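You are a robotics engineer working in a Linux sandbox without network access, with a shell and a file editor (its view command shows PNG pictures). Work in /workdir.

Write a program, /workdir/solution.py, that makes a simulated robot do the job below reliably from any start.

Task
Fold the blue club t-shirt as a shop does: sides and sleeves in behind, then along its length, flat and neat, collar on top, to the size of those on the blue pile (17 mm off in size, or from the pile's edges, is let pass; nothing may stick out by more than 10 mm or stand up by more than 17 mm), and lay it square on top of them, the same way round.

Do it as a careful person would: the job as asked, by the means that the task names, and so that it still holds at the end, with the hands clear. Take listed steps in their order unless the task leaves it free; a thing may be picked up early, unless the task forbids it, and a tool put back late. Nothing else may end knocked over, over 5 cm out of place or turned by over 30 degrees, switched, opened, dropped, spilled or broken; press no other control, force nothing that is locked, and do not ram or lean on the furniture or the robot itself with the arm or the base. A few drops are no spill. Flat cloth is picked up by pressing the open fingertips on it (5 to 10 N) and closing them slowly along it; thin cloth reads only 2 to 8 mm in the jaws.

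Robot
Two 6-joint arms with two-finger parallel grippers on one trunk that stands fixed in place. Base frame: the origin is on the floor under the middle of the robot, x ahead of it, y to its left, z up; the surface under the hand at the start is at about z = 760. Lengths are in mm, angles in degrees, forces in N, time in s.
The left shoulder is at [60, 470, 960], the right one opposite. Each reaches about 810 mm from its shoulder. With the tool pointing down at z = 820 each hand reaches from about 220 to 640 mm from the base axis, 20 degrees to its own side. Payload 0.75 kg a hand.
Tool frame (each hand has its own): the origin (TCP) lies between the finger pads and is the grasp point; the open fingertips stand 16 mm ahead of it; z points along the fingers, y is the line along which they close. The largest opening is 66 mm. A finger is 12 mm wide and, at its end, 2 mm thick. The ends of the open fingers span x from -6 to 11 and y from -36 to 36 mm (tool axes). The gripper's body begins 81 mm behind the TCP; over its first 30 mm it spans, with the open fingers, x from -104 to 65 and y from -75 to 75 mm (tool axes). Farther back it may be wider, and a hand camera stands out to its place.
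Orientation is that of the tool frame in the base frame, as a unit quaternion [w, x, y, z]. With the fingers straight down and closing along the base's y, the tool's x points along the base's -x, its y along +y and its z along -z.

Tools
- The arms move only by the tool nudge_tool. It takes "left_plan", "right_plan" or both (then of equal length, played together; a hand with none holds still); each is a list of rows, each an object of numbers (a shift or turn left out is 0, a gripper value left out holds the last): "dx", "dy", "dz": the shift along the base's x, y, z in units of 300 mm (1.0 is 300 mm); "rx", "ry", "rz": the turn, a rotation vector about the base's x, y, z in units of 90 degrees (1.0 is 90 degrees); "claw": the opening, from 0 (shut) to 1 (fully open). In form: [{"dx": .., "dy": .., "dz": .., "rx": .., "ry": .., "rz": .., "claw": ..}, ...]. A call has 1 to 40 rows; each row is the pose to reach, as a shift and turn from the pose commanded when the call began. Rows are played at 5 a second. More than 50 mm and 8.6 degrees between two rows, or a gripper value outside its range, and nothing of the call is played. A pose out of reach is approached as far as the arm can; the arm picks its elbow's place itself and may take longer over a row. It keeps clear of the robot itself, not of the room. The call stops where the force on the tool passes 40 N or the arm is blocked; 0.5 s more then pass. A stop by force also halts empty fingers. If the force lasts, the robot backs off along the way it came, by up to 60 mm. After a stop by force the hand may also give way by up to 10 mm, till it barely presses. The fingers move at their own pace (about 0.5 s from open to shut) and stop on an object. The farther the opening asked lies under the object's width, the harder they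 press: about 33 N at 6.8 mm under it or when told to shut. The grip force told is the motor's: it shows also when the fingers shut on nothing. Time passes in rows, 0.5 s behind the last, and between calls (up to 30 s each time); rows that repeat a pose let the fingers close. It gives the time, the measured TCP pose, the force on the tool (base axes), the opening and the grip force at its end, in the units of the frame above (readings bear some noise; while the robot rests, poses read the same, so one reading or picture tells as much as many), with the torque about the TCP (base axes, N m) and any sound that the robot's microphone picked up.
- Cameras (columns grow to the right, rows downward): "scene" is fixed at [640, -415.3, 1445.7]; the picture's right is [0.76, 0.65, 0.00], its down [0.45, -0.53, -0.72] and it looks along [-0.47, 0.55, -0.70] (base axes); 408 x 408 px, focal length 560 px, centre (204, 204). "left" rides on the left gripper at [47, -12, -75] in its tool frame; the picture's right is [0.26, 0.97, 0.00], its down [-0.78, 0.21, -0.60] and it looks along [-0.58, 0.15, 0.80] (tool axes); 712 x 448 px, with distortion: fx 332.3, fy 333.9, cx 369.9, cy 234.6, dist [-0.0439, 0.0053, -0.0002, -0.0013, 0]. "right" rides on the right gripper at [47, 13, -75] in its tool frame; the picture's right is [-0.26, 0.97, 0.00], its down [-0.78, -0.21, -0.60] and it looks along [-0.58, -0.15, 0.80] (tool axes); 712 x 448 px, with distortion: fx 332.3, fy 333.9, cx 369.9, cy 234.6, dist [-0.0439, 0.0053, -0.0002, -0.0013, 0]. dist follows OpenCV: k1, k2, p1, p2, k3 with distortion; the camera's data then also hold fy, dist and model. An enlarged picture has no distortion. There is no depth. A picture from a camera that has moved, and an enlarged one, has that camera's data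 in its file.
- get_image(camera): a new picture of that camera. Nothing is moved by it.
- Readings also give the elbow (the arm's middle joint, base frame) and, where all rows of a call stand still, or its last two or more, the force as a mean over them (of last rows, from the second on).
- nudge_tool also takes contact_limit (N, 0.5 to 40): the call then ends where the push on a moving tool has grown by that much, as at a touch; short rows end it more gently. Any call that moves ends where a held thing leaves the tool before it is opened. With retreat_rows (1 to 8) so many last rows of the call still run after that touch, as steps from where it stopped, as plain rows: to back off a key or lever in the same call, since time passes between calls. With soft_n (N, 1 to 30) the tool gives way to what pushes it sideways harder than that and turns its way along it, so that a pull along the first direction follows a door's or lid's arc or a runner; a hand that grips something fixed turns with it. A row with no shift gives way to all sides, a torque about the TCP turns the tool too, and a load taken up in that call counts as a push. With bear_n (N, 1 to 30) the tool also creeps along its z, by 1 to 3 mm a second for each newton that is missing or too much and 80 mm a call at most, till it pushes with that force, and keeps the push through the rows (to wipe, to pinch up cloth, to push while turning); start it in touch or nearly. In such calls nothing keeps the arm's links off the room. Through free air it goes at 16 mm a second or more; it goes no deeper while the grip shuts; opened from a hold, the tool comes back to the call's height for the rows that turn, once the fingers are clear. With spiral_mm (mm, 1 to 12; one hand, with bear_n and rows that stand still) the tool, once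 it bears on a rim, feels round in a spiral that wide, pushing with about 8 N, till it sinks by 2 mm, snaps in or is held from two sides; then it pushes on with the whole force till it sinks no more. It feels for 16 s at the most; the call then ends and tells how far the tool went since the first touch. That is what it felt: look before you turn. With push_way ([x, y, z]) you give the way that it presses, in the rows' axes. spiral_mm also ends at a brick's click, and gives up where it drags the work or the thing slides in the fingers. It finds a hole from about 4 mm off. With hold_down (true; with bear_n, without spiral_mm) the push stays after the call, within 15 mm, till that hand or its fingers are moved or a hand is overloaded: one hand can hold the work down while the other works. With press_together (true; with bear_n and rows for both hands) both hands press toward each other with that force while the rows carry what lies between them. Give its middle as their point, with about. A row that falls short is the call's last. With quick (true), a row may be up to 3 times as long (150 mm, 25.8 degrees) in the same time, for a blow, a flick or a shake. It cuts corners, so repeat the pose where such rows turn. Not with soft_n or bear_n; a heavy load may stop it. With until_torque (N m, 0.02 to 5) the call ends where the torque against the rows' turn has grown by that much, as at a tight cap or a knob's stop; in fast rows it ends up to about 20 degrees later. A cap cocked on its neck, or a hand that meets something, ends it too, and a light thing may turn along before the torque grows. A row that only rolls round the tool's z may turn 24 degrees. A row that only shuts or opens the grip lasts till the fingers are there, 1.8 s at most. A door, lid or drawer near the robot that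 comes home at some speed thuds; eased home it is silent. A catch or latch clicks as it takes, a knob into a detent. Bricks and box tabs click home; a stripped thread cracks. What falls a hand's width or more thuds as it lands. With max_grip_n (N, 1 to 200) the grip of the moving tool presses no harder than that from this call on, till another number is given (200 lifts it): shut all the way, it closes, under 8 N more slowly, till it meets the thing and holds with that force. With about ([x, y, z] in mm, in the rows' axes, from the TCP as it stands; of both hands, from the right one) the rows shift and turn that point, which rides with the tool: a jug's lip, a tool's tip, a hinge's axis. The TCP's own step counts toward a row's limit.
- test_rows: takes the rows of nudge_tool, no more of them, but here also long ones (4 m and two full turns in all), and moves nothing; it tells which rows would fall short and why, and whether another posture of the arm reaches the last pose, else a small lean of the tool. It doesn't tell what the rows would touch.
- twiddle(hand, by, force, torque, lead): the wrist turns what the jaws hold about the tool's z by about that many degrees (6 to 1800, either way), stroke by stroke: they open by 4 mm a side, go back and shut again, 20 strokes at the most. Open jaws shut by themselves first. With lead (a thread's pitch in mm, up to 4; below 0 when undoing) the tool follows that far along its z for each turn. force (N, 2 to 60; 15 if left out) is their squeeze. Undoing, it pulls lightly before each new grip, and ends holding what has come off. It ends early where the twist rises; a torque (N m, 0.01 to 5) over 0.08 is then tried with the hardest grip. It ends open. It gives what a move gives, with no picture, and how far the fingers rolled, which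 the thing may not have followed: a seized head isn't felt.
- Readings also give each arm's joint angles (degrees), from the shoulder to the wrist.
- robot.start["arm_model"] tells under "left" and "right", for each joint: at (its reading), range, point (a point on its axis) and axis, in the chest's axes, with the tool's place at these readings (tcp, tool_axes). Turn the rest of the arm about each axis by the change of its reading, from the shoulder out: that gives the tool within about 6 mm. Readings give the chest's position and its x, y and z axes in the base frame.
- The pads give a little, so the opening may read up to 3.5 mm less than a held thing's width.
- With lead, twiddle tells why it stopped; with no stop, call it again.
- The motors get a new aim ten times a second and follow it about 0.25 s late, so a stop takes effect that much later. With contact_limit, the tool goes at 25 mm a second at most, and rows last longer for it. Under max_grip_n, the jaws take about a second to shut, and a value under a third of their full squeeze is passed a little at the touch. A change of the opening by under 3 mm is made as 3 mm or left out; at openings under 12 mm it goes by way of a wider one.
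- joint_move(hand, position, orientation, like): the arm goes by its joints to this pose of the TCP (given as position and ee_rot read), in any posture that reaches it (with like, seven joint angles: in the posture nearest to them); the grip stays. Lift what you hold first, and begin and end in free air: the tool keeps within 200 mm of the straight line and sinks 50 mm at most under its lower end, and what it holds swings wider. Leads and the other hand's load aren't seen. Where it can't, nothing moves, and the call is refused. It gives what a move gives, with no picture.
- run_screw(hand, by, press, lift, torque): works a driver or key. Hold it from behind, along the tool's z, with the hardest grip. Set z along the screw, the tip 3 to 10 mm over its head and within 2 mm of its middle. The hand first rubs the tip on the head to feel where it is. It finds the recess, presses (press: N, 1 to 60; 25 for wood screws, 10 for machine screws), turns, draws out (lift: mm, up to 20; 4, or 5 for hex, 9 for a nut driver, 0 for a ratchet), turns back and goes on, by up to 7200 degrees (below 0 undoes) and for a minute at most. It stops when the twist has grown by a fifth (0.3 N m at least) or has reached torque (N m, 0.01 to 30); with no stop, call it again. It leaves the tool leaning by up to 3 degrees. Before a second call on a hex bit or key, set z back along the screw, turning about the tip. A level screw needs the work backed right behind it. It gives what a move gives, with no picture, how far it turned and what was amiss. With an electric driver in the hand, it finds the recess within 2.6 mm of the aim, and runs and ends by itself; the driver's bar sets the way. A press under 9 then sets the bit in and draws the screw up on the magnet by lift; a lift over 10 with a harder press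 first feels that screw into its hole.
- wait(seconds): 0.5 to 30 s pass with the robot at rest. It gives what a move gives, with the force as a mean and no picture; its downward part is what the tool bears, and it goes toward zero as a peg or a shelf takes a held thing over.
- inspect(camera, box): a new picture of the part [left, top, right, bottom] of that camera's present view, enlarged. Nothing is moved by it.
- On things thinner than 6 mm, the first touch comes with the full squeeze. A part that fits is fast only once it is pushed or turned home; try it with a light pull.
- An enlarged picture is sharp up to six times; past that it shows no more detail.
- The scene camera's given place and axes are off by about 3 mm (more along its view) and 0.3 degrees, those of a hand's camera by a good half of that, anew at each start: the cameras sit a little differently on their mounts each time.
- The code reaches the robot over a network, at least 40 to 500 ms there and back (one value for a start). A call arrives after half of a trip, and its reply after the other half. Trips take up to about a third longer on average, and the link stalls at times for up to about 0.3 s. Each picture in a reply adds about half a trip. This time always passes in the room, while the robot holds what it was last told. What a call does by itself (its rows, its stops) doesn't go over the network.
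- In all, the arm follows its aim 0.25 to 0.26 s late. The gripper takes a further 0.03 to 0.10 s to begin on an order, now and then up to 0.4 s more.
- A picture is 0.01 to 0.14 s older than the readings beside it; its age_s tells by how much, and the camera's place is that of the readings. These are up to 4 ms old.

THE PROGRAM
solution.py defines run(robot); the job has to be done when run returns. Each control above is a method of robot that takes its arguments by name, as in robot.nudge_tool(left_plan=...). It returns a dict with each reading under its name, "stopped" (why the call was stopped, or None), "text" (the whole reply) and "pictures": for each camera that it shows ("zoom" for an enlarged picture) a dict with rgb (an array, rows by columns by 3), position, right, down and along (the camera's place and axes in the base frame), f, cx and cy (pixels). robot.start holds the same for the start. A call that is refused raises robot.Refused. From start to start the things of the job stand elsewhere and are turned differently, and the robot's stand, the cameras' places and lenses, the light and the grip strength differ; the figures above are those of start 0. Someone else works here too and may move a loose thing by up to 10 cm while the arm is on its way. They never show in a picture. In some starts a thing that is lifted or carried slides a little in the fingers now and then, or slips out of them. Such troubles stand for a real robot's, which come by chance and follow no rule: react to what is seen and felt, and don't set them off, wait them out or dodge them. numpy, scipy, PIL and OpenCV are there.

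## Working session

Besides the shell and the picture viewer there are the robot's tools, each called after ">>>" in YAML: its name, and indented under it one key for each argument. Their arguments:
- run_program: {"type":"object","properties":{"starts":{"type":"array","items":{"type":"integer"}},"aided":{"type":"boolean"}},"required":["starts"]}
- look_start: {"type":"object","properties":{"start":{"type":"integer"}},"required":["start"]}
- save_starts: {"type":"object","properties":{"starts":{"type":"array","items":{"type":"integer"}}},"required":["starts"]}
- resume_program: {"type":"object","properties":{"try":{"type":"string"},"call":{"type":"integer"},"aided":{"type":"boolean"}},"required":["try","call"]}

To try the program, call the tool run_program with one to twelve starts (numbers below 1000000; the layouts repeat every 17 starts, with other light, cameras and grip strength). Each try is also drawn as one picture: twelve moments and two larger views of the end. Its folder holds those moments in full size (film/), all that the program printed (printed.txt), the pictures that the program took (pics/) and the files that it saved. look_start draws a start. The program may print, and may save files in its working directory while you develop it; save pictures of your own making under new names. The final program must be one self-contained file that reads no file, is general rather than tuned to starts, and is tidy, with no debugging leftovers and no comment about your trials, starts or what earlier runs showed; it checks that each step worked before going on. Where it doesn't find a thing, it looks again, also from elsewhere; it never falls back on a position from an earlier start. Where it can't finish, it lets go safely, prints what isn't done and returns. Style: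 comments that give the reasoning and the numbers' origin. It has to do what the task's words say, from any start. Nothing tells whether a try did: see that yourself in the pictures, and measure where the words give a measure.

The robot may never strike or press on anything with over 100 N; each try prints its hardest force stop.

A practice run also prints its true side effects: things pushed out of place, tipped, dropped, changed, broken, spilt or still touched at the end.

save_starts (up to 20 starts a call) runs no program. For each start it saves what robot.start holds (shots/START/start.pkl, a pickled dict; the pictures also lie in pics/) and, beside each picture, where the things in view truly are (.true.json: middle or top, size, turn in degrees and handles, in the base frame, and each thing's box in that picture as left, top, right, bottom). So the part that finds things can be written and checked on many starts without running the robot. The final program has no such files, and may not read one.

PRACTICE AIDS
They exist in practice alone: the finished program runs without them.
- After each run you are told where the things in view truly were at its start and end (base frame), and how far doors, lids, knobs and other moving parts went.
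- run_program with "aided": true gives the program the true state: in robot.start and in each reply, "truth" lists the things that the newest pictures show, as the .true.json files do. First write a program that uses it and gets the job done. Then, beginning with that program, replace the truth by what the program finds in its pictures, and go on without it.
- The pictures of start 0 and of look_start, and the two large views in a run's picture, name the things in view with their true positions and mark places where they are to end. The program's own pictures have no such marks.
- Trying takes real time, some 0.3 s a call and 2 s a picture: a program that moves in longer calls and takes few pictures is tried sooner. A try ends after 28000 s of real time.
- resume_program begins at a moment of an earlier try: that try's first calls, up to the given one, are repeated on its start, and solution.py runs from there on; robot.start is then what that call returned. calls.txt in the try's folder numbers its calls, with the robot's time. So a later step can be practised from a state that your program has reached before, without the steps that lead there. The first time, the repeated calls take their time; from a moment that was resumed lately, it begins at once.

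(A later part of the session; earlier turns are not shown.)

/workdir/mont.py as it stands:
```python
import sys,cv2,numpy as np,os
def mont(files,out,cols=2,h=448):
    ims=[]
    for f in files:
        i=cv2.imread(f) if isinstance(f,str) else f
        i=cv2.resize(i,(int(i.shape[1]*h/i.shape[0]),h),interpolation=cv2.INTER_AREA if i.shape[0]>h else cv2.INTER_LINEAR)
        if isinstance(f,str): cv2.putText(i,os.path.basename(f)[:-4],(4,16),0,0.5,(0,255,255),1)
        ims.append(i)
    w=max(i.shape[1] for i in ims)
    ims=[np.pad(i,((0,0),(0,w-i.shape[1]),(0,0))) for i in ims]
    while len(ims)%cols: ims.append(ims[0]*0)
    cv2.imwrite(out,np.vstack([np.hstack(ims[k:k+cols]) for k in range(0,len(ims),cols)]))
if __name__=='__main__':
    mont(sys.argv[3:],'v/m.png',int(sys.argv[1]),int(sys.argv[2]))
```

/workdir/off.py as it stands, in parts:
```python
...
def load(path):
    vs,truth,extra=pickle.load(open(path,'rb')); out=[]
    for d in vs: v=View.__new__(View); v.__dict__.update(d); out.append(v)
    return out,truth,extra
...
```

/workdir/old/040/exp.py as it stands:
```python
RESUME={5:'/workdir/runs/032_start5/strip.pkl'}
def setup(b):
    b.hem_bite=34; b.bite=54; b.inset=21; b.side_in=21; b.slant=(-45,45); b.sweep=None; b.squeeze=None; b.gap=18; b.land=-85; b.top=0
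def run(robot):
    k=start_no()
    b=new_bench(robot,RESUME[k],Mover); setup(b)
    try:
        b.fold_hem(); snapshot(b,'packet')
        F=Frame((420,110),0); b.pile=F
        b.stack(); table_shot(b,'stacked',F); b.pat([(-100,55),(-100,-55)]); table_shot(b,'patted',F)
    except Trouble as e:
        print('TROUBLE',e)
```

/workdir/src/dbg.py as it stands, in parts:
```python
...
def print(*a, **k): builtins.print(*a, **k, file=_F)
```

```bash
cd /workdir && cat src/e_cloth.py src/f_fold.py
```

```text
# ---------------------------------------------------------------- handling cloth

# Hand poses (x, y, height, facing, lean) whose pictures together show the whole work place,
# and those that show the pile's side of the table.
OVER_SHIRT = {"left": (325, 195, 420, -60, 0), "right": (350, -445, 435, 105, -12)}
OVER_PILE = {"left": (290, 400, 420, -15, -4), "right": (374, -300, 400, 10, -8)}


def outlook(places, ahead=0.0):
    return {hand: Pose(at((x + ahead, y), height), tool_axes(facing, lean), JAWS)
            for hand, (x, y, height, facing, lean) in places.items()}


def both(opening):
    return dict.fromkeys(HANDS, opening)


class Bench:
    """The table with the pile on it, and the plain moves of work with cloth."""

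    def __init__(self, robot):
        self.rig = rig = Rig(robot)
        pictures = robot.start["pictures"]
        views = [View(pictures["scene"], "scene")] + [rig.view(hand, pictures[hand]) for hand in HANDS]
        for places in (OVER_PILE, OVER_SHIRT):
            rig.go(outlook(places))
            views += [rig.look(hand) for hand in HANDS]
        rig.map = TableMap(views)
        for hand, view in zip(HANDS, views[-2:]):
            rig.arms[hand].note(view)
        self.edge = table_edge(views)
        self.set_pile(find_pile(views[-4:]))
        self.sight = Sight(views[-2:], self.pile)

    def set_pile(self, frame):
        self.pile = frame
        for arm in self.rig.arms.values():
            arm.pile = frame

    def look(self, hands):
        """Pictures from these hands; what they show of the cover for the first time extends the map."""
        views = [self.rig.look(hand) for hand in hands]
        for view in views:
            if view.located:
                self.rig.map.add(view, only_new=True)
        return views

    def survey(self, height=6.0):
        """Look at the shirt from above with both hands; its widest part is so high."""
        self.rig.go(outlook(OVER_SHIRT, 0.9 * max(0.0, self.edge - 240)))
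        self.sight = Sight(self.look(HANDS), self.pile, height)
        return self.sight

    def stances(self, grips, spin=0.0, most=MOST_TURN):
        """Poses for pinches (for each hand a spot, and the way that the ridge is to run) after which the
        wrists can still turn by `spin`; None if they are out of reach."""
        if any(spot is None for spot, _ in grips.values()):
            return None
        turns = (-MOST_TURN - min(spin, 0), most - max(spin, 0))
        return self.rig.stances({hand: (at(spot), ridge, turns) for hand, (spot, ridge) in grips.items()})

    def take(self, choose, openings, least=0.3, height=1.5):
        """Pinch the cloth at the poses that `choose` picks from the sight; a miss is followed by a fresh look."""
        for miss in range(3):
            poses = choose()
            if poses is None:
                raise Trouble("the cloth is out of reach")
            if self.pinch(poses, openings, height - 2 * miss):
                if all(least < self.rig.arms[hand].opening < 22 for hand in poses):
                    return
                self.let_go(openings)
            self.survey(self.sight.height)
        raise Trouble("the fingers got no hold of the cloth")

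    def pinch(self, poses, openings, height):
        """Shut the fingers on the table at these poses, unless a look from close by shows the shirt moved."""
        rig = self.rig
        rig.go({**outlook(OVER_PILE), **{hand: pose.shifted(UP * 75, JAWS) for hand, pose in poses.items()}})
        if not all([self.sight.agrees(rig.look(hand), self.pile, pose.tip) for hand, pose in poses.items()]):
            print('DBG moved')
            return False
        rig.go({hand: pose.shifted(UP * (height + 26), openings[hand]) for hand, pose in poses.items()})
        for above in (20.0, 0.0):
            rig.settle({hand: pose.tip + UP * (height + above) for hand, pose in poses.items()}, tries=1)
        rig.grip(dict.fromkeys(poses, 0.0), **({"max_grip_n": self.squeeze} if self.squeeze else {}))
        print('DBG pinch', {h: (rig.pose(h).tip - p.tip, rig.arms[h].opening, round(p.facing()), round(np.degrees(np.arccos(min(1, -p.axes[2, 2]))))) for h, p in poses.items()})
        return True

    def check_hold(self, hands):
        for hand in hands:
            if self.rig.arms[hand].opening < 0.2:   # empty jaws read 0, two layers of cloth about 2
                raise Trouble("the cloth has slipped from the %s hand" % hand)

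    def let_go(self, openings, onward=None):
        """Open the fingers and lift them. At the end of a fold the hands move `onward` as they open, so
        that the rear fingers don't push the fold back but stroke the pinched ends flat."""
        rig = self.rig
        if onward is None or self.sweep is None:
            rig.grip(openings)
        else:
            rig.grip(dict.fromkeys(openings, 13.0))
            rig.go(*({hand: rig.pose(hand).shifted(np.r_[onward * (opening / 2 - 6 + more), 0.2 * more + 1], opening)
                      for hand, opening in openings.items()} for more in (0, self.sweep)), step=9, fine=True)
        rig.go({hand: rig.pose(hand).shifted(UP * 90) for hand in openings})

    def put_down(self):
        """After a mishap: let go. If the shirt hangs, one hand first lowers it onto the free part of the table."""
        rig = self.rig
        hanging = [hand for hand in HANDS if 0.2 <= rig.arms[hand].opening < 22 and rig.pose(hand).tip[2] > TABLE_Z + 100]
        carrier = hanging[-1] if hanging else None
        with suppress(Trouble):
            self.let_go({hand: 40.0 for hand in HANDS if hand != carrier})
            if carrier:
                rig.go({**outlook(OVER_PILE), carrier: rig.pose(carrier)})
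                spot = (self.edge + 150, -100.0 if carrier == "left" else -220.0)
                rig.go(*({carrier: rig.arms[carrier].upright(at(spot, height))} for height in (380, 35)))
        if carrier:
            with suppress(Trouble):
                self.let_go({carrier: 40.0})

    def lay_line(self, start, end):
        """Hang the shirt from the right hand and lay it in a line: its farthest corner comes to lie free."""
        rig = self.rig
        lifted = rig.pose("right").shifted(UP * 100)
        rig.go({"right": lifted}, {"right": Pose(at(start, 540), tool_axes(5))}, stay=3)
        self.check_hold(["right"])
        rig.go(*({"right": Pose(tip, tool_axes(5))} for tip in (at(start, 510), at(end + unit(start - end) * 60, 30), at(end, 18))))
        self.let_go({"right": 30.0})


class Hold:
    """The shirt in both hands. Moves are given in a frame that goes with the shirt, and the wrists turn with it.

    A place is (frame, d, n, height); each of the last three is one number, or one for each hand.
    """

    def __init__(self, bench, frame):
        self.bench, self.rig, self.angle = bench, bench.rig, frame.angle
        poses = [self.rig.pose(hand) for hand in HANDS]
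        self.d, self.n = frame.local([pose.tip for pose in poses]).T
        straights = [bearing(pose.tip - self.rig.arms[hand].shoulder) for hand, pose in zip(HANDS, poses)]
        self.facings = [straight + wrap(pose.facing() - straight) for straight, pose in zip(straights, poses)]

    def grips(self, frame, *place):
        """For each hand: the hand's name, its arm, where its fingertips are, and its turn."""
        for hand, facing, d, n, height in zip(HANDS, self.facings, *(np.broadcast_to(value, 2) for value in place)):
            arm, tip = self.rig.arms[hand], at(frame((d, n)), height)
            turn = facing + wrap(frame.angle - self.angle) - bearing(tip - arm.shoulder)
            yield hand, arm, tip, np.clip(turn, -MOST_TURN, MOST_TURN)

    def poses(self, *place):
        return {hand: arm.upright(tip, None, turn) for hand, arm, tip, turn in self.grips(*place)}

    def move(self, *places, **options):
        self.rig.go(*(self.poses(*place) for place in places), linked=True, **options)
        self.bench.check_hold(HANDS)

    def lower(self, *places, step=18.0):
        """The same, slowly, and ending just at the last place with the fingertips level if they can be."""
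        last = self.rig.stances({hand: (tip, bearing(tip - arm.shoulder) + turn, np.clip((turn - 30, turn + 30), -MOST_TURN, MOST_TURN))
                                 for hand, arm, tip, turn in self.grips(*places[-1])}) or self.poses(*places[-1])
        self.rig.go(*(self.poses(*place) for place in places[:-1]), last, linked=True, step=step)
        self.rig.settle({hand: pose.tip for hand, pose in last.items()}, 2.5, 1)
        print('DBG lowered', {h: (self.rig.pose(h).tip - p.tip, self.rig.arms[h].opening, round(p.facing()), round(np.degrees(np.arccos(min(1, -p.axes[2, 2]))))) for h, p in last.items()})
        self.bench.check_hold(HANDS)


# ---------------------------------------------------------------- spreading and folding

HALF_WIDTH = 92.0
PACKET_LENGTH = 222.0
HEM_PINCH, SHOULDER = np.array([12.0, 149.0]), np.array([361.0, 158.0])
DOWN_SLEEVE = unit(SLEEVE_TIP - SHIRT[4])


class Folder(Bench):

    def left_bound(self):
        """The y up to which the shirt and the left hand may go without touching the pile."""
        return min(self.pile(PILE_OUTLINE)[:, 1].min() - 55, 60.0)

    def line_out(self, pick):
        """Lay the shirt in a line to the right, from the first tip that `pick` names and the right hand reaches."""
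        def choose():
            return next(filter(None, (self.stances({"right": (spot, bearing(out))}) for spot, out in pick())), None)

        self.take(choose, {"right": 42.0})
        self.lay_line(np.array([self.edge + 150, 15.0]), np.array([self.edge + 170, -505.0]))
        self.survey()

    def line_ends(self):
        return self.stances({hand: (spot, bearing(out)) for hand, (spot, out) in zip(HANDS, self.sight.ends())})

    def diagonal(self):
        """A shirt that was laid by both sleeves has its hem flat and far: the poses that take the hem's
        left corner, or the side as near to it as the arm reaches, and the right sleeve. Else None."""
        lie = Lie(self.sight, cut(SHIRT, (200, 0), (1, 0)))
        print('DBG T', round(lie.misfit, 1), round(lie.frame.angle))
        if lie.misfit > 4.5 or abs(wrap(lie.frame.angle - 180)) > 30:
            return None
        tip, out = self.sight.tip(heading(-110))
        spots = (lie.frame((d, -HEM_PINCH[1] + 4)) for d in np.arange(HEM_PINCH[0], 150, 8))
        return next(filter(None, (self.stances({"left": (spot, -40), "right": (tip, bearing(out))}, 40) for spot in spots)), None)

    def open_out(self, choose):
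        """Take the shirt by two far tips and lay it toward the robot: a sleeve comes to lie flat on the far side."""
        self.take(choose, both(36.0))
        left, right = (self.rig.pose(hand).tip[:2] for hand in HANDS)
        lying, laid = Frame(left, bearing(right - left)), Frame((max(self.edge + 20, 270.0), self.left_bound()), -90)
        hold = Hold(self, lying)
        d = hold.d
        hold.move((lying, d, 0, 70), (laid, d, 365, 370), stay=3)
        hold.move((laid, d, 365, 345), (laid, d, 30, 32), (laid, d, 0, 20), step=30)
        self.let_go(both(30.0))
        self.survey()

    def hem_spot(self, frame, side, radius):
        """Where to pinch the hem's corner on this side; None if it isn't within `radius` of its place."""
        corner = np.array([0, SHIRT_SIDE])
        found = self.sight.corner(frame(corner * (1, side)), unit((-1, side)) @ frame.axes, radius)
        return None if found is None else found + ((HEM_PINCH - corner) * (1, side)) @ frame.axes

    def far_side(self):
        """The lie of a far side that is flat, with its hem on the left, and the poses that take it; else None."""
        lie, side = flat_side(self.sight) or (None, 0)
        if side == 1 and abs(wrap(lie.frame.angle + 90)) < 75:
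            frame = lie.frame
            poses = self.stances({"left": (self.hem_spot(frame, 1, 120), frame.angle),
                                  "right": (frame(SHOULDER + DOWN_SLEEVE * self.gather / 2), frame.angle + bearing(DOWN_SLEEVE) - 90)}, wrap(-90 - frame.angle))
            return poses and (lie, poses)
        return None

    def turn_over(self):
        """Hang the shirt by the hem's corner and the shoulder of its far side and lay it toward the robot.

        If it comes to lie on its face, that side is folded over at once, and True is returned.
        """
        lies = []

        def choose():
            lie, poses = self.far_side() or (None, None)
            lies.append(lie)
            return poses

        openings = {"left": 34.0, "right": self.gather}
        self.take(choose, openings)
        lying, fold = lies[-1].frame, lies[-1].front
        laid = Frame((max(self.edge + 117, 390.0), 5.0) if fold else (max(self.edge + 140, 400.0), min(self.left_bound(), 40.0)), -90)
        hold = Hold(self, lying)
        d = HEM_PINCH[0] + np.array([0, min(SHOULDER[0] - HEM_PINCH[0] + 3, np.ptp(hold.d) + 40)])
        print('DBG side hold', hold.d, hold.n, d)
        middle = Frame((lying((0, SHIRT_SIDE)) + laid((0, 215))) / 2, -90 + wrap(lying.angle + 90) / 2)
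        drop = np.array([0, 24])
        hold.move((lying, hold.d, hold.n - drop, 60), (middle, d, 0, 250 + drop), (laid, d, (215, 270), 405 + drop), stay=3)
        lay = (laid, d, (215, 270), 385 + drop), (laid, d, 185, 288 + drop), (laid, d, -70, 65 + drop)
        if fold:
            hold.move(*lay, (laid, d, (-122, -140), (40, 55)), step=25)
            hold.lower(*((laid, d, n, height) for n, height in (((-92, -88), (42, 62)), ((-68, -35), (32, 50)), ((-54, 0), (20, 34)), ((-50, -4), (10, 13)))))
            dbg_hang(self, 'over', at(laid((200, 0)), 30), 240)
        else:
            hold.move(*lay, (laid, d, -135 - drop, 20), step=25)
        self.let_go(openings)
        self.survey()
        return fold

    def near_fold(self, frame):
        """How far from the shirt's middle the near fold lies, at the hem and at the sleeve's tip, and how crooked it is."""
        ds = np.arange(20.0, 380, 10)
        widths = np.array([self.sight.reach(frame((d, -HALF_WIDTH)), -frame.axes[1], 45) + HALF_WIDTH for d in ds])
        line = np.polyfit(ds, widths, 1)
        return np.polyval(line, (HEM_PINCH[0], SLEEVE_TIP[0])), np.abs(widths - np.polyval(line, ds)).max()

    def half_folded(self):
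        """The lie of the shirt on its face with a neat near fold; None if it lies otherwise."""
        lie = Lie(self.sight, cut(SHIRT, (0, -70), (0, -1)))
        widths, crooked = self.near_fold(lie.frame)
        print('DBG half', round(lie.misfit, 1), lie.front, lie.frame.origin, round(lie.frame.angle), widths, round(crooked))
        neat = lie.misfit < 4.3 and np.abs(widths - (82, 88)).max() < 20 and crooked < 12
        return lie if neat and not lie.front else None

    def loose_tips(self):
        """The tip that stands off from the line last held, as hanging from that one unrolls the rest; then others."""
        sight = self.sight
        (left, _), (right, _) = sight.ends()
        way = across(unit(left - right))
        off = (sight.points - left) @ way
        return [sight.tip(way * np.sign(off.max() + off.min()))] + self.right_tips()

    def right_tips(self):
        return [self.sight.tip(heading(way), 18) for way in (-90, -135, 180)]

    def sleeve_tips(self):
        """The tip of a sleeve that lies flat, if there is one."""
        lie, side = flat_side(self.sight) or (None, 0)
        return [(lie.frame((SLEEVE_TIP - (3, 14)) * (1, side)), np.array([0, side]) @ lie.frame.axes)] if lie else []

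    def spread(self):
        """Work the heap open till it lies face down with its near side folded in."""
        for round in range(12):
            if _LOG['clock'] > self.patience: break
            _LOG['round'] = tag = _LOG.get('round', -1) + 1
            try:
                if self.far_side():
                    done = self.turn_over() and self.half_folded()
                    snapshot(self, 'b%d_turn' % tag)
                    if done:
                        return
                    continue
                if self.diagonal():
                    self.open_out(self.diagonal)
                    snapshot(self, 'b%d_diag' % tag)
                    continue
                if self.sleeve_tips():
                    self.line_out(lambda: self.sleeve_tips() + self.right_tips())
                else:
                    self.line_out(self.loose_tips if tag else self.right_tips)
                    snapshot(self, 'b%d_first' % tag, state=False)
                    self.line_out(lambda: self.sight.ends())
                snapshot(self, 'b%d_line' % tag, state=False)
                self.open_out(self.line_ends)
                snapshot(self, 'b%d_open' % tag)
            except Trouble as trouble:
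                print('TROUBLE', trouble)
                self.put_down()
                self.survey()
                snapshot(self, 'b%d_trouble' % tag, state=False)
        raise Trouble("the shirt could not be spread out")

    def fold_far(self):
        """Roll the far side over, low, by the hem's corner and the sleeve's tip, till the strip is as wide as the pile."""
        frames = []

        def choose():
            lie = self.half_folded()
            if lie is None:
                raise Trouble("the near fold has come undone")
            frame = lie.frame
            frames.append(frame)
            tip = self.sight.corner(frame(SLEEVE_TIP), unit((0.2, 1)) @ frame.axes, 32)
            return self.stances({"left": (self.hem_spot(frame, 1, 32), frame.angle),
                                 "right": (None if tip is None else tip + (-5, -self.cuff) @ frame.axes, frame.angle)})

        self.take(choose, both(32.0))
        frame = frames[-1]
        hold = Hold(self, frame)
        d, fold = hold.d + (-1, 4), np.array(self.totals) - self.near_fold(frame)[0] + (14, 19)
        print('DBG far', 'hold', hold.d, hold.n, 'fold', fold)
        flap = hold.n - fold
        hold.lower(*((frame, d, fold + flap * share, height) for share, height in
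                     ((0.9, (20, 30)), (0.45, (36, 65)), (0, (42, 78)), (-0.55, (32, 58)), (-1, (10, 19)))))
        self.let_go(both(32.0), -frame.axes[1])
        self.survey(8.0)

    def sides(self, frame, ds):
        """The n of the folded shirt's two sides at each d: the right one, then the left one."""
        return np.array([[side * (self.sight.reach(frame((d, side * 85)), frame.axes[1] * side, 50) + 85) for side in (-1, 1)] for d in ds])

    def end(self, frame, d, way, ns):
        """The d of the folded shirt's end near `d` at each n; `way` is 1 toward the collar, else -1."""
        return np.array([d + way * self.sight.reach(frame((d, n)), frame.axes[0] * way, 55) for n in ns])

    def centred(self, frame, ds):
        """The frame moved onto the line midway between the sides."""
        slope, offset = np.polyfit(ds, self.sides(frame, ds).mean(1), 1)
        return Frame(frame((0, offset)), frame.angle + np.degrees(slope))

    def strip(self):
        """The frame of the shirt with both sides folded in, from the middle of its hem; its collar is on the right."""
        frame = Lie(self.sight, between(86, -86), whole=True).frame
        frame = frame if abs(wrap(frame.angle + 90)) < 90 else Frame(frame((SHIRT_LENGTH - 10, 0)), frame.angle + 180)
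        ds = np.arange(20, 381, 20)
        frame = self.centred(frame, ds)
        sides, ns = self.sides(frame, ds), np.arange(-60, 61, 10)
        print('DBG strip', frame.origin, round(frame.angle), 'widths', np.ptp(sides, axis=1)[::3], 'hem', self.end(frame, 0, -1, ns)[::3],
              'collar', self.end(frame, 410, 1, np.arange(-75, 76, 15)))
        if np.abs(sides).max() > 103 or np.abs(sides[ds > 200]).min() < 70:
            raise Trouble("the sides are not folded in straight")
        return frame

    def fold_hem(self):
        """Lift the hem, draw the strip toward the middle of the table by it, and lay the hem on the shoulders."""
        frames = []

        def choose():
            frame = self.strip()
            frames.append(frame)
            ns = self.sides(frame, (15, 25, 35)).mean(0) + (14, -14)
            return self.stances({hand: (frame((d + 12, n)), frame.angle + 90) for hand, d, n in zip(HANDS, self.end(frame, 0, -1, ns), ns)})

        self.take(choose, both(self.hem_bite), 1.2)
        lying, ns, ds = frames[-1], np.arange(-75.0, 76, 5), np.arange(320.0, 385, 4)
        ends = self.end(lying, 410, 1, ns)
        shoulders, top = np.vstack([np.c_[ends, ns]] + [np.c_[ds, side] for side in self.sides(lying, ds).T]), ends.mean()
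        hold = Hold(self, lying)
        # The pinch that lies farther in has less cloth below it; both must pull alike, or the strip swerves.
        n, ahead = hold.n + (-2, 2), hold.d - hold.d.mean()
        # The packet is to lie as far to the right as the left hand can bring the hem.
        reach = lying([(top - self.gap - by, n[0]) for by in range(300)]) - self.rig.arms["left"].shoulder[:2]
        drawn = np.argmax((np.linalg.norm(reach, axis=1) < 718) & (reach[:, 1] > -675))
        laid = Frame(lying((-drawn, 0)), lying.angle)
        print('DBG hem', 'hold', hold.d, hold.n, 'laid', laid.origin, laid.angle, 'top', top)
        hold.move((lying, hold.d, n, 45), (lying, ahead - 25, n, 120), (laid, 92 + 0.7 * ahead, n, 190 - 0.7 * ahead), step=22, stay=1)
        hold.move(*((laid, d, n, height - 0.7 * ahead) for d, height in ((125, 178), (200, 150), (280, 110))), step=22)
        views = self.look(HANDS)
        dump_views('hemmid', views, laid=(laid.origin, laid.angle), edge=self.edge, shoulders=shoulders)
        laid = self.slid(laid, shoulders, views)
        land = top - self.gap - ahead / 2
        hold.lower((laid, land - 25, n, 60), (laid, land, n, 22), step=22)
        self.let_go(both(self.hem_bite), laid.axes[0])
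        self.survey(8.0)

    def slid(self, frame, outline, views):
        """The frame moved to where these views show the outline, which is that of an end toward the collar."""
        blue, seen = blue_in(views, 5.0)
        depth, known = depth_in(shrink(grow(blue, 2), 2)), shrink(seen, 3)
        shifts = np.mgrid[-45:46:1.5, -45:46:3].reshape(2, -1).T
        points = frame(outline + shifts[:, None])
        off = np.where(sample(known, points) > 0.5, np.minimum(np.abs(sample(depth, points)), 8), 4).mean(1)
        best = np.argmin(off + 0.02 * np.abs(shifts[:, 1]))
        print('DBG slid', shifts[best], off[best])
        return Frame(frame(shifts[best]), frame.angle)

    def packet(self):
        """The frame of the folded shirt, from the middle of its fold toward the collar, and its length."""
        box = mirrored([(0, 90), (PACKET_LENGTH - 10, 90)])
        frame = Lie(self.sight, box, whole=True).frame
        frame = Frame(frame(box.mean(0)), -90 + wrap(2 * (frame.angle + 90)) / 2)
        ds, ns = np.arange(-80, 71, 10), np.arange(-60, 61, 10)
        frame = self.centred(frame, ds)
        fold, collar, sides = self.end(frame, -110, -1, ns), self.end(frame, 110, 1, ns), self.sides(frame, ds)
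        print('DBG packet', frame.origin, round(frame.angle), 'width', np.ptp(sides, axis=1)[::3], 'fold', fold[::3], 'collar', collar)
        length = collar.max() - fold.mean()
        if not 200 < length < 275 or np.abs(sides).max() > 105:
            raise Trouble("the folded shirt is not of the pile's size")
        return Frame(frame((fold.mean(), 0)), frame.angle), length
```

```bash
cd /workdir && cat src/g_pile.py src/dbg.py xlib.py exp.py
```

```text
# ---------------------------------------------------------------- the pile

SHARPEST = 0.24   # degrees a millimetre: two fingertips steer the pile round a radius of 240 mm


def pushed(poses, face, length, turn):
    """Where piles (rows of x, y, angle) get by an arc; `face` is the push's way from the collar's, in degrees."""
    way = np.radians(poses[..., 2] + face + turn / 2)
    return poses + np.stack(np.broadcast_arrays(length * np.cos(way), length * np.sin(way), turn), -1)


def points_of(poses, points):
    """Points of the pile for each of many poses: an array of poses by points by x and y."""
    cos, sin = (f(np.radians(poses[:, 2:])) for f in (np.cos, np.sin))
    d, n = np.asarray(points, float).T
    return np.stack([poses[:, :1] + d * cos - n * sin, poses[:, 1:2] + d * sin + n * cos], -1)


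def pose_of(frame):
    return np.r_[frame.origin, wrap(frame.angle)]


class Mover(Folder):

    def see_pile(self):
        """Find the pile afresh from straight above it."""
        views = []
        for turn in (40, -40):
            self.rig.go({"left": self.rig.arms["left"].gaze(at(self.pile.origin, PILE_TOP), turn, -15, 420)})
            views += self.look(["left"])
        dump_views('pile%d' % _LOG['calls'], views, pile=(self.pile.origin, self.pile.angle))
        frame = find_pile(views)
        if frame is None:
            raise Trouble("the pile is not in view")
        self.set_pile(frame)
        print('DBG pile', pose_of(frame), pile_truth())

    def push(self, face, length, turn):
        """Push the pile along an arc with both open fingertips, low on one of its sides."""
        rig, start = self.rig, pose_of(self.pile)
        half = (PILE_WIDTH if face % 180 else PILE_LENGTH) / 2 + 8
        self.set_pile(None)

        def place(share, gap):
            pile = pushed(start, face, length * share, turn * share)
            return pile[:2] - heading(pile[2] + face) * (half + gap), pile[2] + face

        # Pushing toward its own shoulder the hand goes backward, as the wrist can't roll that far.
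        backward = any(abs(wrap(way - bearing(spot - rig.arms["left"].shoulder[:2]))) > 125
                       for spot, way in (place(share, 0) for share in (0, 0.5, 1)))

        def behind(share, gap, height):
            spot, way = place(share, gap)
            return {"left": Pose(at(spot, height), tool_axes(way + 180 * backward, -10 if backward else 15), JAWS)}

        def low():
            """The height that leaves the lower fingertip 3 mm over the table, after a look at the cover."""
            located = rig.look("left").located
            print('DBG low', located, rig.pose("left").tip, 33 * rig.pose("left").axes[2, 1])
            return 3.0 + 33 * abs(rig.pose("left").axes[2, 1])

        done = 0.0
        try:
            rig.go(behind(0, 35, 120), behind(0, 35, 55))
            low()
            rig.go(behind(0, 35, 24))
            height = low()
            rig.settle({"left": behind(0, 28, height + 1)["left"].tip}, 2, 1)
            for part in np.array_split(np.linspace(0, 1, 2 + int(length / 20)), 1 + int(length / 80)):
                rig.go(*(behind(share, 0, height) for share in part), step=12, fine=True)
                height, done = low(), part[-1]
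        except Trouble as trouble:   # the next look at the pile tells how far it has got
            print('TROUBLE in push', trouble)
        end = pushed(start, face, length * done, turn * done)
        back = np.r_[-heading(end[2] + face), 0.0]
        rig.go(*({"left": rig.pose("left").shifted(back * away + UP * up)} for away, up in ((22, 8), (35, 120))))
        print('DBG pushed', face, length, turn, end)
        self.set_pile(Frame(end[:2], end[2]))

    def next_push(self, miss, right_bound, faces):
        """The first of the one or two pushes that leave the least `miss` (mm, for rows of poses). The pile is
        kept on the table, left of `right_bound`, and no farther out than it stood, where other things lie."""
        box = mirrored([(-111, 92), (111, 92)])
        farthest = points_of(self.home[None], box)[..., 0].max() + 10

        def trespass(poses):
            x, y = points_of(poses, box).T
            return 5 * np.max([self.edge + 8 - x.min(0), x.max(0) - farthest, right_bound - y.min(0), 0 * x[0]], 0)

        legs = np.array([(face, length, length * SHARPEST * steer) for face in faces
                         for length in np.arange(0, 310, 10.0) for steer in np.linspace(-1, 1, 9 if length else 1)])
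        effort = 0.02 * legs[:, 1] + 0.05 * np.abs(legs[:, 2]) + 4 * (legs[:, 1] > 0)
        first = pushed(pose_of(self.pile), *legs.T)
        costs = np.where(legs[:, 1] > 0, effort + trespass(first), np.inf)
        for i in np.flatnonzero(legs[:, 1] > 0):
            ends = pushed(first[i], *legs.T)
            costs[i] += np.min(effort + miss(ends) + trespass(ends))
        return legs[np.argmin(costs)]

    def bring_within_reach(self, left_end):
        shoulder = self.rig.arms["right"].shoulder[:2]

        def miss(poses, slack=0.0):
            far = 0.8 * (np.linalg.norm(points_of(poses, [(112, -80)])[:, 0] - shoulder, axis=1) - 740)
            near = 255 - points_of(poses, mirrored([(-140, 78)]))[..., 0].min(1)
            askew = 2 * (np.abs(wrap(poses[:, 2] - 3)) - 5)
            return np.maximum(np.array([far, near, askew]) - slack, 0).sum(0)

        for _ in range(5):
            if miss(pose_of(self.pile)[None], 26.0)[0] <= 0:
                return
            self.push(*self.next_push(miss, left_end + 30, (0, 90, 180, 270)))
            self.see_pile()
        raise Trouble("the pile could not be brought within reach")

    def stack(self):
        """Hang the packet by the corners of its fold and lay it on the pile, toward the robot, with the collar trailing."""
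        packets = []

        def choose():
            frame, length = self.packet()
            packets.append((frame, length))
            ns = self.sides(frame, (25, 35, 45)).mean(0) + (self.side_in, -self.side_in)
            ds = [np.median(self.end(frame, 0, -1, n * np.linspace(0.55, 1, 7))) + self.inset for n in ns]
            print('DBG spots', ns, np.array(ds))
            return self.stances({hand: (frame((d, n)), frame.angle + 90) for hand, d, n in zip(HANDS, ds, ns)},
                                wrap(self.pile.angle + 180 - frame.angle) + 35, 90)

        self.take(choose, both(self.bite), self.least, 1.0)
        lying, length = packets[-1]
        hold = Hold(self, lying)
        # The pinch that lies farther in has less cloth below it: that hand stays lower, and nearer the collar.
        n, ahead, free = hold.n + (-2, 2), self.even * (hold.d - hold.d.mean()), length - 8
        print('DBG flip hold', hold.d, hold.n, 'length', length)
        # The frame of the landing: from the fingertips' last place, away from the collar.
        laid = Frame(self.pile((self.land, 0)), self.pile.angle + 180)
        middle = Frame((lying((0.6 * free, 0)) + laid((-free, 0))) / 2, lying.angle + wrap(laid.angle - lying.angle) / 2)
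        high = self.top + free + 20 - ahead
        hold.move((lying, hold.d, n, 45), (lying, 0.2 * free + 0.7 * ahead, n, 0.6 * free - 0.7 * ahead), (lying, 0.45 * free, n, 0.9 * free - ahead),
                  (lying, 0.6 * free, n, high), (middle, 0, n, high), (laid, 5 - free, n, high - 4), step=22, stay=2)
        dbg_hang(self, 'hang')
        way = [(laid, (free + 10) * (on - 1) - ahead * on, n, self.top + (free - ahead) * up + 14)
               for on, up in ((0.15, 0.89), (0.38, 0.72), (0.62, 0.48), (0.85, 0.2), (1.0, 0.0))]
        hold.move(*way[:3], step=18)
        dump_views('mid', self.look(HANDS), edge=self.edge, pile=(self.pile.origin, self.pile.angle)); shirt_report(self, 'mid')
        hold.lower(*way[3:])
        print('DBG landed', {h: (self.pile.local(self.rig.pose(h).tip), self.rig.pose(h).tip[2] - 760 - self.top, self.rig.pose(h).axes[:, 2], round(self.rig.pose(h).facing())) for h in HANDS})
        dbg_hang(self, 'landed', at(self.pile((-60, 0)), 60), 150); shirt_report(self, 'landed')
        self.rig.grip(both(16.0))
        self.rig.go(*({hand: self.rig.pose(hand).shifted(np.r_[laid.axes[0] * out, up], 30.0) for hand in HANDS}
                      for out, up in ((8, 16), (28, 15), (44, 8), (52, 25), (52, 90))), step=14, fine=True)

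    def pat(self, spots):
        """Press the shirt down on the pile with the left hand's open fingertips."""
        def over(d, n, height):
            return {"left": Pose(at(self.pile((d, n)), self.top + height), tool_axes(self.pile.angle), JAWS)}

        for d, n in spots:
            self.rig.go(over(d + 20, n, 75), over(d + 10, n, 40), over(d, n, 10), step=20, stay=1)
            print('DBG pat', self.pile.local(self.rig.pose("left").tip), self.rig.pose("left").tip[2] - 760 - self.top)
            self.rig.go(over(d, n, 75))

    def bring_home(self):
        def miss(poses):
            return np.linalg.norm(poses[:, :2] - self.home[:2], axis=1) + 1.5 * np.abs(wrap(poses[:, 2] - self.home[2]))

        for _ in range(4):
            if miss(pose_of(self.pile)[None])[0] <= 30:
                return
            self.push(*self.next_push(miss, -100.0, (0, 90, 270)))
            self.see_pile()

import pickle, time, os
np.set_printoptions(precision=1, suppress=True, linewidth=160)
_LOG = dict(n=0, t0=time.time(), truth=None, clock=0)
class Spy:
    def __init__(s, robot):
        s._r = robot; s.start = robot.start; s.Refused = robot.Refused; s.calls = 0
        _LOG['truth'] = robot.start.get('truth')
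    def __getattr__(s, name):
        fn = getattr(s._r, name)
        def call(**kw):
            t = time.time(); r = fn(**kw); s.calls += 1; _LOG['calls'] = _LOG.get('calls', 0) + 1
            if r.get('truth'): _LOG['truth'] = r['truth'] + [t for t in _LOG['truth'] or [] if t['name'] not in [u['name'] for u in r['truth']]]
            if 'left_position' in r:
                _LOG['clock'] = r['clock']
                hs = [h for h in HANDS if h + '_plan' in kw] or HANDS
                extra = [l for l in r['text'].split('\n') if not l.startswith(('left_', 'right_', 'chest', 'clock', 'left joints', 'right joints'))]
                opts = {k: v for k, v in kw.items() if not k.endswith('_plan')}
                print(f"   #{_LOG['calls']} t={r['clock']} real={time.time()-t:.0f} n={len(kw.get(hs[0]+'_plan', []))} {opts or ''}",
                      *[f"{h[0]}:{r[h+'_position']} w={r[h+'_grip_width']} F={r[h+'_ft_force']}" for h in hs], ' | '.join(extra)[:260], *([r[h+'_joint angles'] for h in hs] if 'out of reach' in r['text'] else []))
            return r
        return call
def shirt_truth():
    for t in _LOG['truth'] or []:
        if t['name'].startswith('blue'): return t
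def save_state(name, obj):
    pickle.dump((obj, _LOG.get('calls', 0)), open(name + '.pkl', 'wb'))
def save_top(name, views, marks=(), height=0.0):
    im, _ = top_view(views, height)
    im = np.ascontiguousarray(im[..., ::-1])
    for k, p in enumerate(marks):
        c = tuple(np.int32(np.round(to_cells(p))))
        cv2.circle(im, c, 3, [(0,255,0),(0,255,255),(255,0,255),(255,255,0),(255,255,255)][k % 5], -1)
    im = np.ascontiguousarray(im[::-1, ::-1])
    for y in range(-700, 700, 100): cv2.putText(im, str(y), (int(999 - (y + 810) / CELL) - 12, 515), 0, 0.35, (255, 255, 255), 1)
    for x in range(200, 900, 100): cv2.putText(im, str(x), (200, int(519 - (x - 150) / CELL) + 4), 0, 0.35, (255, 255, 255), 1)
    cv2.imwrite(name + '.png', im[40:, 195:930])

def dump_rig(rig, name='state', **extra):
    d = dict(sum=rig.map.sum, weight=rig.map.weight, model=_LOG['model'], calls=_LOG.get('calls', 0), extra=extra,
             arms={h: dict(a.__dict__, aim=a.aim.__dict__) for h, a in rig.arms.items()})
    pickle.dump(d, open(name + '.pkl', 'wb')); print('state', name, 'after call', d['calls'])
def new_rig(robot, path=None):
    robot = Spy(robot)
    if path is None:
        _LOG['model'] = {k: robot.start[k] for k in ('arm_model', 'chest position')}
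        return Rig(robot)
    d = pickle.load(open(path, 'rb'))
    _LOG['model'] = d['model']; _LOG['calls'] = d['calls']
    st = dict(robot.start)
    if 'left_position' not in st: st = dict(robot.wait(seconds=0.5))
    st.update(d['model']); robot.start = st
    rig = Rig(robot)
    rig.map = TableMap.__new__(TableMap); rig.map.sum, rig.map.weight = d['sum'], d['weight']
    for h, a in d['arms'].items():
        if isinstance(a, dict): rig.arms[h].__dict__.update(a); rig.arms[h].aim = Pose(**a['aim'])
        else: rig.arms[h].sightings, rig.arms[h].moves, rig.arms[h].aim = a[0], a[1], Pose(*a[2])
    rig.extra = d['extra']
    return rig
def dump_views(name, views, **extra):
    pickle.dump(([v.__dict__ for v in views], _LOG['truth'], extra), open(name + '.views', 'wb'))
def start_no():
    import re
    m = re.search(r'start(\d+)', os.getcwd()); return int(m.group(1)) if m else -1
import builtins
_F = open('log.txt', 'a', buffering=1) if os.path.basename(os.getcwd()) != 'workdir' else None
def print(*a, **k): builtins.print(*a, **k, file=_F)
def pile_truth():
    T=sorted([t for t in _LOG['truth'] or [] if t['name'].startswith('folded')],key=lambda t:-t['centre'][2])
    return [(np.array(t['centre'][:2]),t['yaw']+90,t['tilt'],t['centre'][2]) for t in T]
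def snapshot(b,name,marks=(),lines=(),state=True):
    """top picture + views + resumable state"""
    s=b.sight; t=shirt_truth()
    tm=(t['own_corners']+[t['neck']]) if t else []
    if t: print(name,'truth',np.array(tm).tolist(),'top',t['top_z'],'open',t['lies_open'])
    im,_=top_view(s.views,6); im=np.ascontiguousarray(im[...,::-1])
    for c in cv2.findContours(s.cloth.astype(np.uint8),cv2.RETR_EXTERNAL,cv2.CHAIN_APPROX_SIMPLE)[0]: cv2.polylines(im,[c],True,(0,255,255),1)
    for l in lines: cv2.polylines(im,[np.int32(np.round(to_cells(np.array(l))))],True,(255,0,255),1)
    for k,p in enumerate(tm): cv2.circle(im,tuple(np.int32(np.round(to_cells(np.array(p))))),3,[(0,255,0),(0,255,255),(255,0,255),(255,255,0),(255,255,255)][k%5],-1)
    for p in marks: cv2.drawMarker(im,tuple(np.int32(np.round(to_cells(np.array(p))))),(0,0,255),cv2.MARKER_CROSS,9,2)
    r0=int((b.edge-70-150)/CELL); im=np.ascontiguousarray(im[r0:r0+400,110:760][::-1,::-1])
    cv2.putText(im,f"{start_no()} {name} e={b.edge:.0f} t={_LOG['clock']:.0f}",(4,392),0,0.6,(0,255,255),1)
    cv2.imwrite(name+'.png',im)
    dump_views(name,s.views,edge=b.edge,pile=(b.pile.origin,b.pile.angle))
    if state:
        rig=b.rig
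        d=dict(sum=rig.map.sum,weight=rig.map.weight,model=_LOG['model'],calls=_LOG.get('calls',0),edge=b.edge,pile=(b.pile.origin,b.pile.angle),views=[v.__dict__ for v in s.views],truth=_LOG['truth'],
               arms={h:dict(a.__dict__,aim=a.aim.__dict__,pile=None) for h,a in rig.arms.items()})
        pickle.dump(d,open(name+'.pkl','wb')); print('state',name,'after call',d['calls'])
def new_bench(robot,path=None,cls=None):
    robot=Spy(robot); cls=cls or Bench
    if path is None:
        _LOG['model']={k:robot.start[k] for k in ('arm_model','chest position')}
        return cls(robot)
    d=pickle.load(open(path,'rb')); _LOG['model']=d['model']; _LOG['calls']=d['calls']; _LOG['truth']=d['truth']
    st=dict(robot.start)
    if 'left_position' not in st: st=dict(robot.wait(seconds=0.5))
    st.update(d['model']); robot.start=st
    b=cls.__new__(cls); b.rig=rig=Rig(robot); b.edge=d['edge']
    rig.map=TableMap.__new__(TableMap); rig.map.sum,rig.map.weight=d['sum'],d['weight']
    for h,a in d['arms'].items(): rig.arms[h].__dict__.update(a); rig.arms[h].aim=Pose(**a['aim'])
    b.set_pile(Frame(*d['pile'])); V=[]
    for x in d['views']: v=View.__new__(View); v.__dict__.update(x); V.append(v)
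    b.sight=Sight(V,b.pile)
    return b
def zoom(b,name,p,half=230):
    v=View(b.rig.robot.start['pictures']['scene'],'scene') if 'scene' in b.rig.robot.start.get('pictures',{}) else View(b.rig.robot.get_image(camera='scene')['pictures']['scene'],'scene')
    c=v.project(np.array(p,float)); r=half*560/norm(np.array(p)-v.place)
    c=np.clip(c,r,408-r) if r<204 else np.array([204,204]); r=min(r,204)
    im=b.rig.robot.inspect(camera='scene',box=[int(c[0]-r),int(c[1]-r),int(c[0]+r),int(c[1]+r)])['pictures']['zoom']['rgb']
    im=np.ascontiguousarray(np.asarray(im)[...,::-1]); cv2.putText(im,f"{start_no()} {name}",(4,im.shape[0]-8),0,0.8,(0,255,255),2); cv2.imwrite('z_'+name+'.png',im)
def dbg_hang(b,name,p=None,half=170):
    if p is None: p=np.mean([b.rig.pose(h).tip for h in HANDS],0); p[2]=(p[2]+TABLE_Z+20)/2
    zoom(b,name,p,half)
    t=shirt_truth()
    if t: print(name,'own',np.array(t['own_corners']+[t['neck']]).astype(int).tolist(),'top',t['top_z'],'w',[b.rig.arms[h].opening for h in HANDS])
def pile_shot(b,name,side=True):
    b.rig.go({'right':outlook(OVER_PILE)['right']})
    V=[]; arm=b.rig.arms['left']; c=at(b.pile.origin,PILE_TOP+25)
    for turn,lean,dist in ((30,-15,380),(30,0,380)):
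        b.rig.go({'left':arm.gaze(c,turn,lean,dist)}); V+=b.look(['left'])
    if side:
        b.rig.go({'left':Pose(at(b.pile((0,250)),75),tool_axes(b.pile.angle-95,42),JAWS)}); V+=b.look(['left'])
        b.rig.go({'left':b.rig.pose('left').shifted(UP*100)})
    dump_views(name,V,edge=b.edge,pile=(b.pile.origin,b.pile.angle))
    t=shirt_truth(); p,a,_,_=pile_truth()[0]; F=Frame(p,a)
    print(name,'pile',pile_truth(),'seen',pose_of(b.pile)); print(name,'corners',F.local(np.array(t['corners'])).round().tolist(),'neck',F.local(np.array(t['neck'])),'top',t['top_z'])
    im,_=top_view(V[:1],62); im=np.ascontiguousarray(im[...,::-1])
    M=np.float32([to_cells(F((150,150))),to_cells(F((150,-150))),to_cells(F((-150,150)))])
    im=cv2.warpAffine(im,cv2.getAffineTransform(M,np.float32([(0,0),(450,0),(0,450)])),(450,450),flags=cv2.INTER_CUBIC)
    cv2.rectangle(im,(int(1.5*(150-94.5)),int(1.5*(150-114.5))),(int(1.5*(150+94.5)),int(1.5*(150+114.5))),(0,255,255),1)
    cv2.putText(im,f"{start_no()} {name} top={t['top_z']-802:.0f}",(4,442),0,0.6,(0,255,255),2); cv2.imwrite(name+'.png',im)
    if side: cv2.imwrite(name+'_side.png',V[2].rgb[::-1,::-1,::-1])
def shirt_report(b,name):
    t=shirt_truth(); F=b.pile
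    print(name,'corners',F.local(np.array(t['corners'])).round().tolist(),'own',F.local(np.array(t['own_corners'])).round().tolist(),'neck',F.local(np.array(t['neck'])),'top',t['top_z']-760-b.top)
def table_shot(b,name,F):
    b.rig.go({'right':outlook(OVER_PILE)['right']})
    arm=b.rig.arms['left']; b.rig.go({'left':arm.gaze(at(F.origin,25),20,-15,430)}); V=b.look(['left'])
    b.rig.go({'left':Pose(at(F((-20,290)),70),tool_axes(F.angle-90,42),JAWS)}); V+=b.look(['left'])
    b.rig.go({'left':b.rig.pose('left').shifted(UP*100)})
    t=shirt_truth(); print(name,'corners',F.local(np.array(t['corners'])).round().tolist(),'own',F.local(np.array(t['own_corners'])).round().tolist(),'neck',F.local(np.array(t['neck'])),'top',t['top_z'])
    im,_=top_view(V[:1],20); im=np.ascontiguousarray(im[...,::-1])
    M=np.float32([to_cells(F((150,150))),to_cells(F((150,-150))),to_cells(F((-150,150)))])
    im=cv2.warpAffine(im,cv2.getAffineTransform(M,np.float32([(0,0),(450,0),(0,450)])),(450,450),flags=cv2.INTER_CUBIC)
    cv2.rectangle(im,(int(1.5*(150-94.5)),int(1.5*(150-114.5))),(int(1.5*(150+94.5)),int(1.5*(150+114.5))),(0,255,255),1)
    cv2.imwrite(name+'.png',im); cv2.imwrite(name+'_side.png',cv2.resize(V[1].rgb[::-1,::-1,::-1][150:340,200:520],None,fx=2,fy=2,interpolation=cv2.INTER_CUBIC))
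def round_shot(b,name):
    """views all round the pile, for the final check"""
    rig=b.rig; L,R=rig.arms['left'],rig.arms['right']; c=at(b.pile.origin,b.top+20); V=[]
    park=outlook(OVER_PILE)
    rig.go({'right':park['right']})
    for turn,lean,dist in ((40,-15,420),(-40,-15,420)):
        rig.go({'left':L.gaze(c,turn,lean,dist)}); V+=b.look(['left'])
    for lean,h in ((15,230),(42,75)):
        rig.go({'left':Pose(at(b.pile((0,270)),h),tool_axes(b.pile.angle-90+15,lean),JAWS),'right':Pose(at(b.pile((0,-270)),h),tool_axes(b.pile.angle+90-15,lean),JAWS)}); V+=b.look(HANDS)
    rig.go({h:rig.pose(h).shifted(UP*120) for h in HANDS}); rig.go({'right':park['right']})
    dump_views(name,V,edge=b.edge,pile=(b.pile.origin,b.pile.angle))
    t=shirt_truth(); F=Frame(*pile_truth()[0][:2]) if b.top else b.pile
    print(name,'pile',pile_truth(),'seen',pose_of(b.pile)); print(name,'corners',F.local(np.array(t['corners'])).round().tolist(),'own',F.local(np.array(t['own_corners'])).round().tolist(),'neck',F.local(np.array(t['neck'])),'top',t['top_z']-760-b.top)
    im,_=top_view(V[:2],b.top+20); im=np.ascontiguousarray(im[...,::-1])
    M=np.float32([to_cells(F((150,150))),to_cells(F((150,-150))),to_cells(F((-150,150)))])
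    im=cv2.warpAffine(im,cv2.getAffineTransform(M,np.float32([(0,0),(450,0),(0,450)])),(450,450),flags=cv2.INTER_CUBIC)
    cv2.rectangle(im,(int(1.5*(150-94.5)),int(1.5*(150-114.5))),(int(1.5*(150+94.5)),int(1.5*(150+114.5))),(0,255,255),1)
    cv2.putText(im,f"{start_no()} {name} top={t['top_z']-760-b.top:.0f}",(4,442),0,0.6,(0,255,255),2)
    S=[]
    for v in V[4:]:
        r=v.axes[:,0].copy(); a=unit(c-v.place); r=unit(np.cross(a,UP)); dn=np.cross(a,r); X,Y=np.meshgrid(np.linspace(-150,150,450),np.linspace(-75,75,225))
        S.append(cv2.remap(v.rgb,np.float32(v.project(c+X[...,None]*r+Y[...,None]*dn)),None,cv2.INTER_CUBIC)[...,::-1])
    cv2.imwrite(name+'.png',np.hstack([im,np.vstack(S)]))
RESUME={}
STARTS=[0,1,2,3,4,6,8,10,11,13,14,15]
def setup(b):
    b.hem_bite=34; b.bite=46; b.inset=17; b.side_in=18; b.sweep=None; b.squeeze=None; b.gap=20; b.land=-80; b.top=42; b.even=1; b.least=1.0; b.totals=(166,177)
    b.patience=400; b.gather=60; b.cuff=8
def run(robot):
    k=start_no(); resumed=robot.start.get('clock',0)>5 or 'clock' not in robot.start
    b=new_bench(robot,RESUME[k] if resumed else None,Mover); setup(b)
    try:
        while True:
            b.spread()
            try:
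                b.fold_far(); snapshot(b,'strip')
                b.fold_hem(); snapshot(b,'packet')
                b.packet(); break
            except Trouble as e:
                print('TROUBLE',e); b.put_down(); b.survey(); snapshot(b,'undone')
        b.see_pile(); b.home=pose_of(b.pile); b.bring_within_reach(b.sight.points[:,1].max()); b.survey(8.0); snapshot(b,'ready')
        b.stack(); round_shot(b,'stacked')
        if _LOG['clock']<540:
            b.bring_home(); t=shirt_truth(); F=Frame(*pile_truth()[0][:2])
            print('home pile',pile_truth(),'home',b.home); print('home corners',F.local(np.array(t['corners'])).round().tolist(),'neck',F.local(np.array(t['neck'])),'top',t['top_z']-802)
    except Trouble as e:
        print('TROUBLE',e); b.put_down(); b.survey(); snapshot(b,'trouble')
```

```bash
cd /workdir && ls runs/042_start0 | head -50; cat runs/042_start0/printed.txt | head -30; python3 - <<'E'
import pickle,json
V,T,X=pickle.load(open('runs/042_start0/stacked.views','rb'))
for t in T: print(json.dumps(t))
E
cat start0/pics/000_scene.json; ls start0/pics
```

```text
b0_first.png
b0_first.views
b0_line.png
b0_line.views
b0_open.pkl
b0_open.png
b0_open.views
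b1_turn.pkl
b1_turn.png
b1_turn.views
calls.txt
film
film.png
hemmid.views
log.txt
mid.views
packet.pkl
packet.png
packet.views
pics
pile134.views
pile148.views
pile159.views
pile171.views
pile215.views
pile229.views
pile245.views
pile263.views
printed.txt
ready.pkl
ready.png
ready.views
solution.py
stacked.png
stacked.views
strip.pkl
strip.png
strip.views
z_hang.png
z_landed.png
z_over.png
{"name": "blue club t-shirt", "centre": [409.0, 165.0, 814.0], "corners": [[303.0, 237.0, 816.0], [312.0, 63.0, 823.0], [536.0, 98.0, 810.0], [494.0, 284.0, 808.0]], "top_z": 836.0, "own_corners": [[491.0, 244.0, 806.0], [479.0, 92.0, 814.0], [430.0, 175.0, 807.0], [484.0, 174.0, 803.0]], "lies_open": 0.31, "neck": [530.0, 177.0, 803.0]}
{"name": "folded club t-shirt", "centre": [420.0, 164.0, 791.0], "size": [189.0, 229.0, 21.0], "yaw": -85.0, "tilt": 0, "foot_top_z": [781.0, 802.0]}
{"name": "folded club t-shirt", "centre": [441.0, 174.0, 770.0], "size": [189.0, 229.0, 21.0], "yaw": -88.0, "tilt": 0, "foot_top_z": [758.0, 782.0]}
{"name": "towel-grip racket", "centre": [624.0, 677.0, 773.0], "size": [200.0, 670.0, 39.0], "yaw": 62.0, "tilt": 1, "foot_top_z": [746.0, 800.0]}
{"name": "stringing awl", "centre": [796.0, 467.0, 766.0], "size": [152.0, 13.0, 13.0], "yaw": 70.0, "tilt": 0, "foot_top_z": [760.0, 773.0]}
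{"name": "string hook", "centre": [803.0, 403.0, 765.0], "size": [99.0, 15.0, 11.0], "yaw": 96.0, "tilt": 0, "foot_top_z": [760.0, 771.0]}
{"name": "purple racket string", "centre": [1040.0, 257.0, 761.0], "corners": [[749.0, 169.0, 766.0], [1032.0, 90.0, 761.0], [1307.0, 423.0, 761.0], [1026.0, 605.0, 760.0]], "top_z": 769.0}
{"name": "green-grip racket", "centre": [1099.0, 144.0, 771.0], "size": [200.0, 669.0, 32.0], "yaw": 86.0, "tilt": 1, "foot_top_z": [749.0, 792.0]}
{"position": [640.0, -415.3, 1445.7], "right": [0.7617, 0.648, 0.0], "down": [0.4509, -0.53, -0.7182], "along": [-0.4654, 0.547, -0.6958], "f": 560.5, "cx": 204.0, "cy": 204.0, "age_s": 0.087}000_left.json
000_left.png
000_right.json
000_right.png
000_scene.json
000_scene.png
```

```bash
cd /workdir && python3 mont.py 3 330 runs/042_start{0,1,4,6,8,10,11,13,14}/stacked.png
```

```text
(no output)
```

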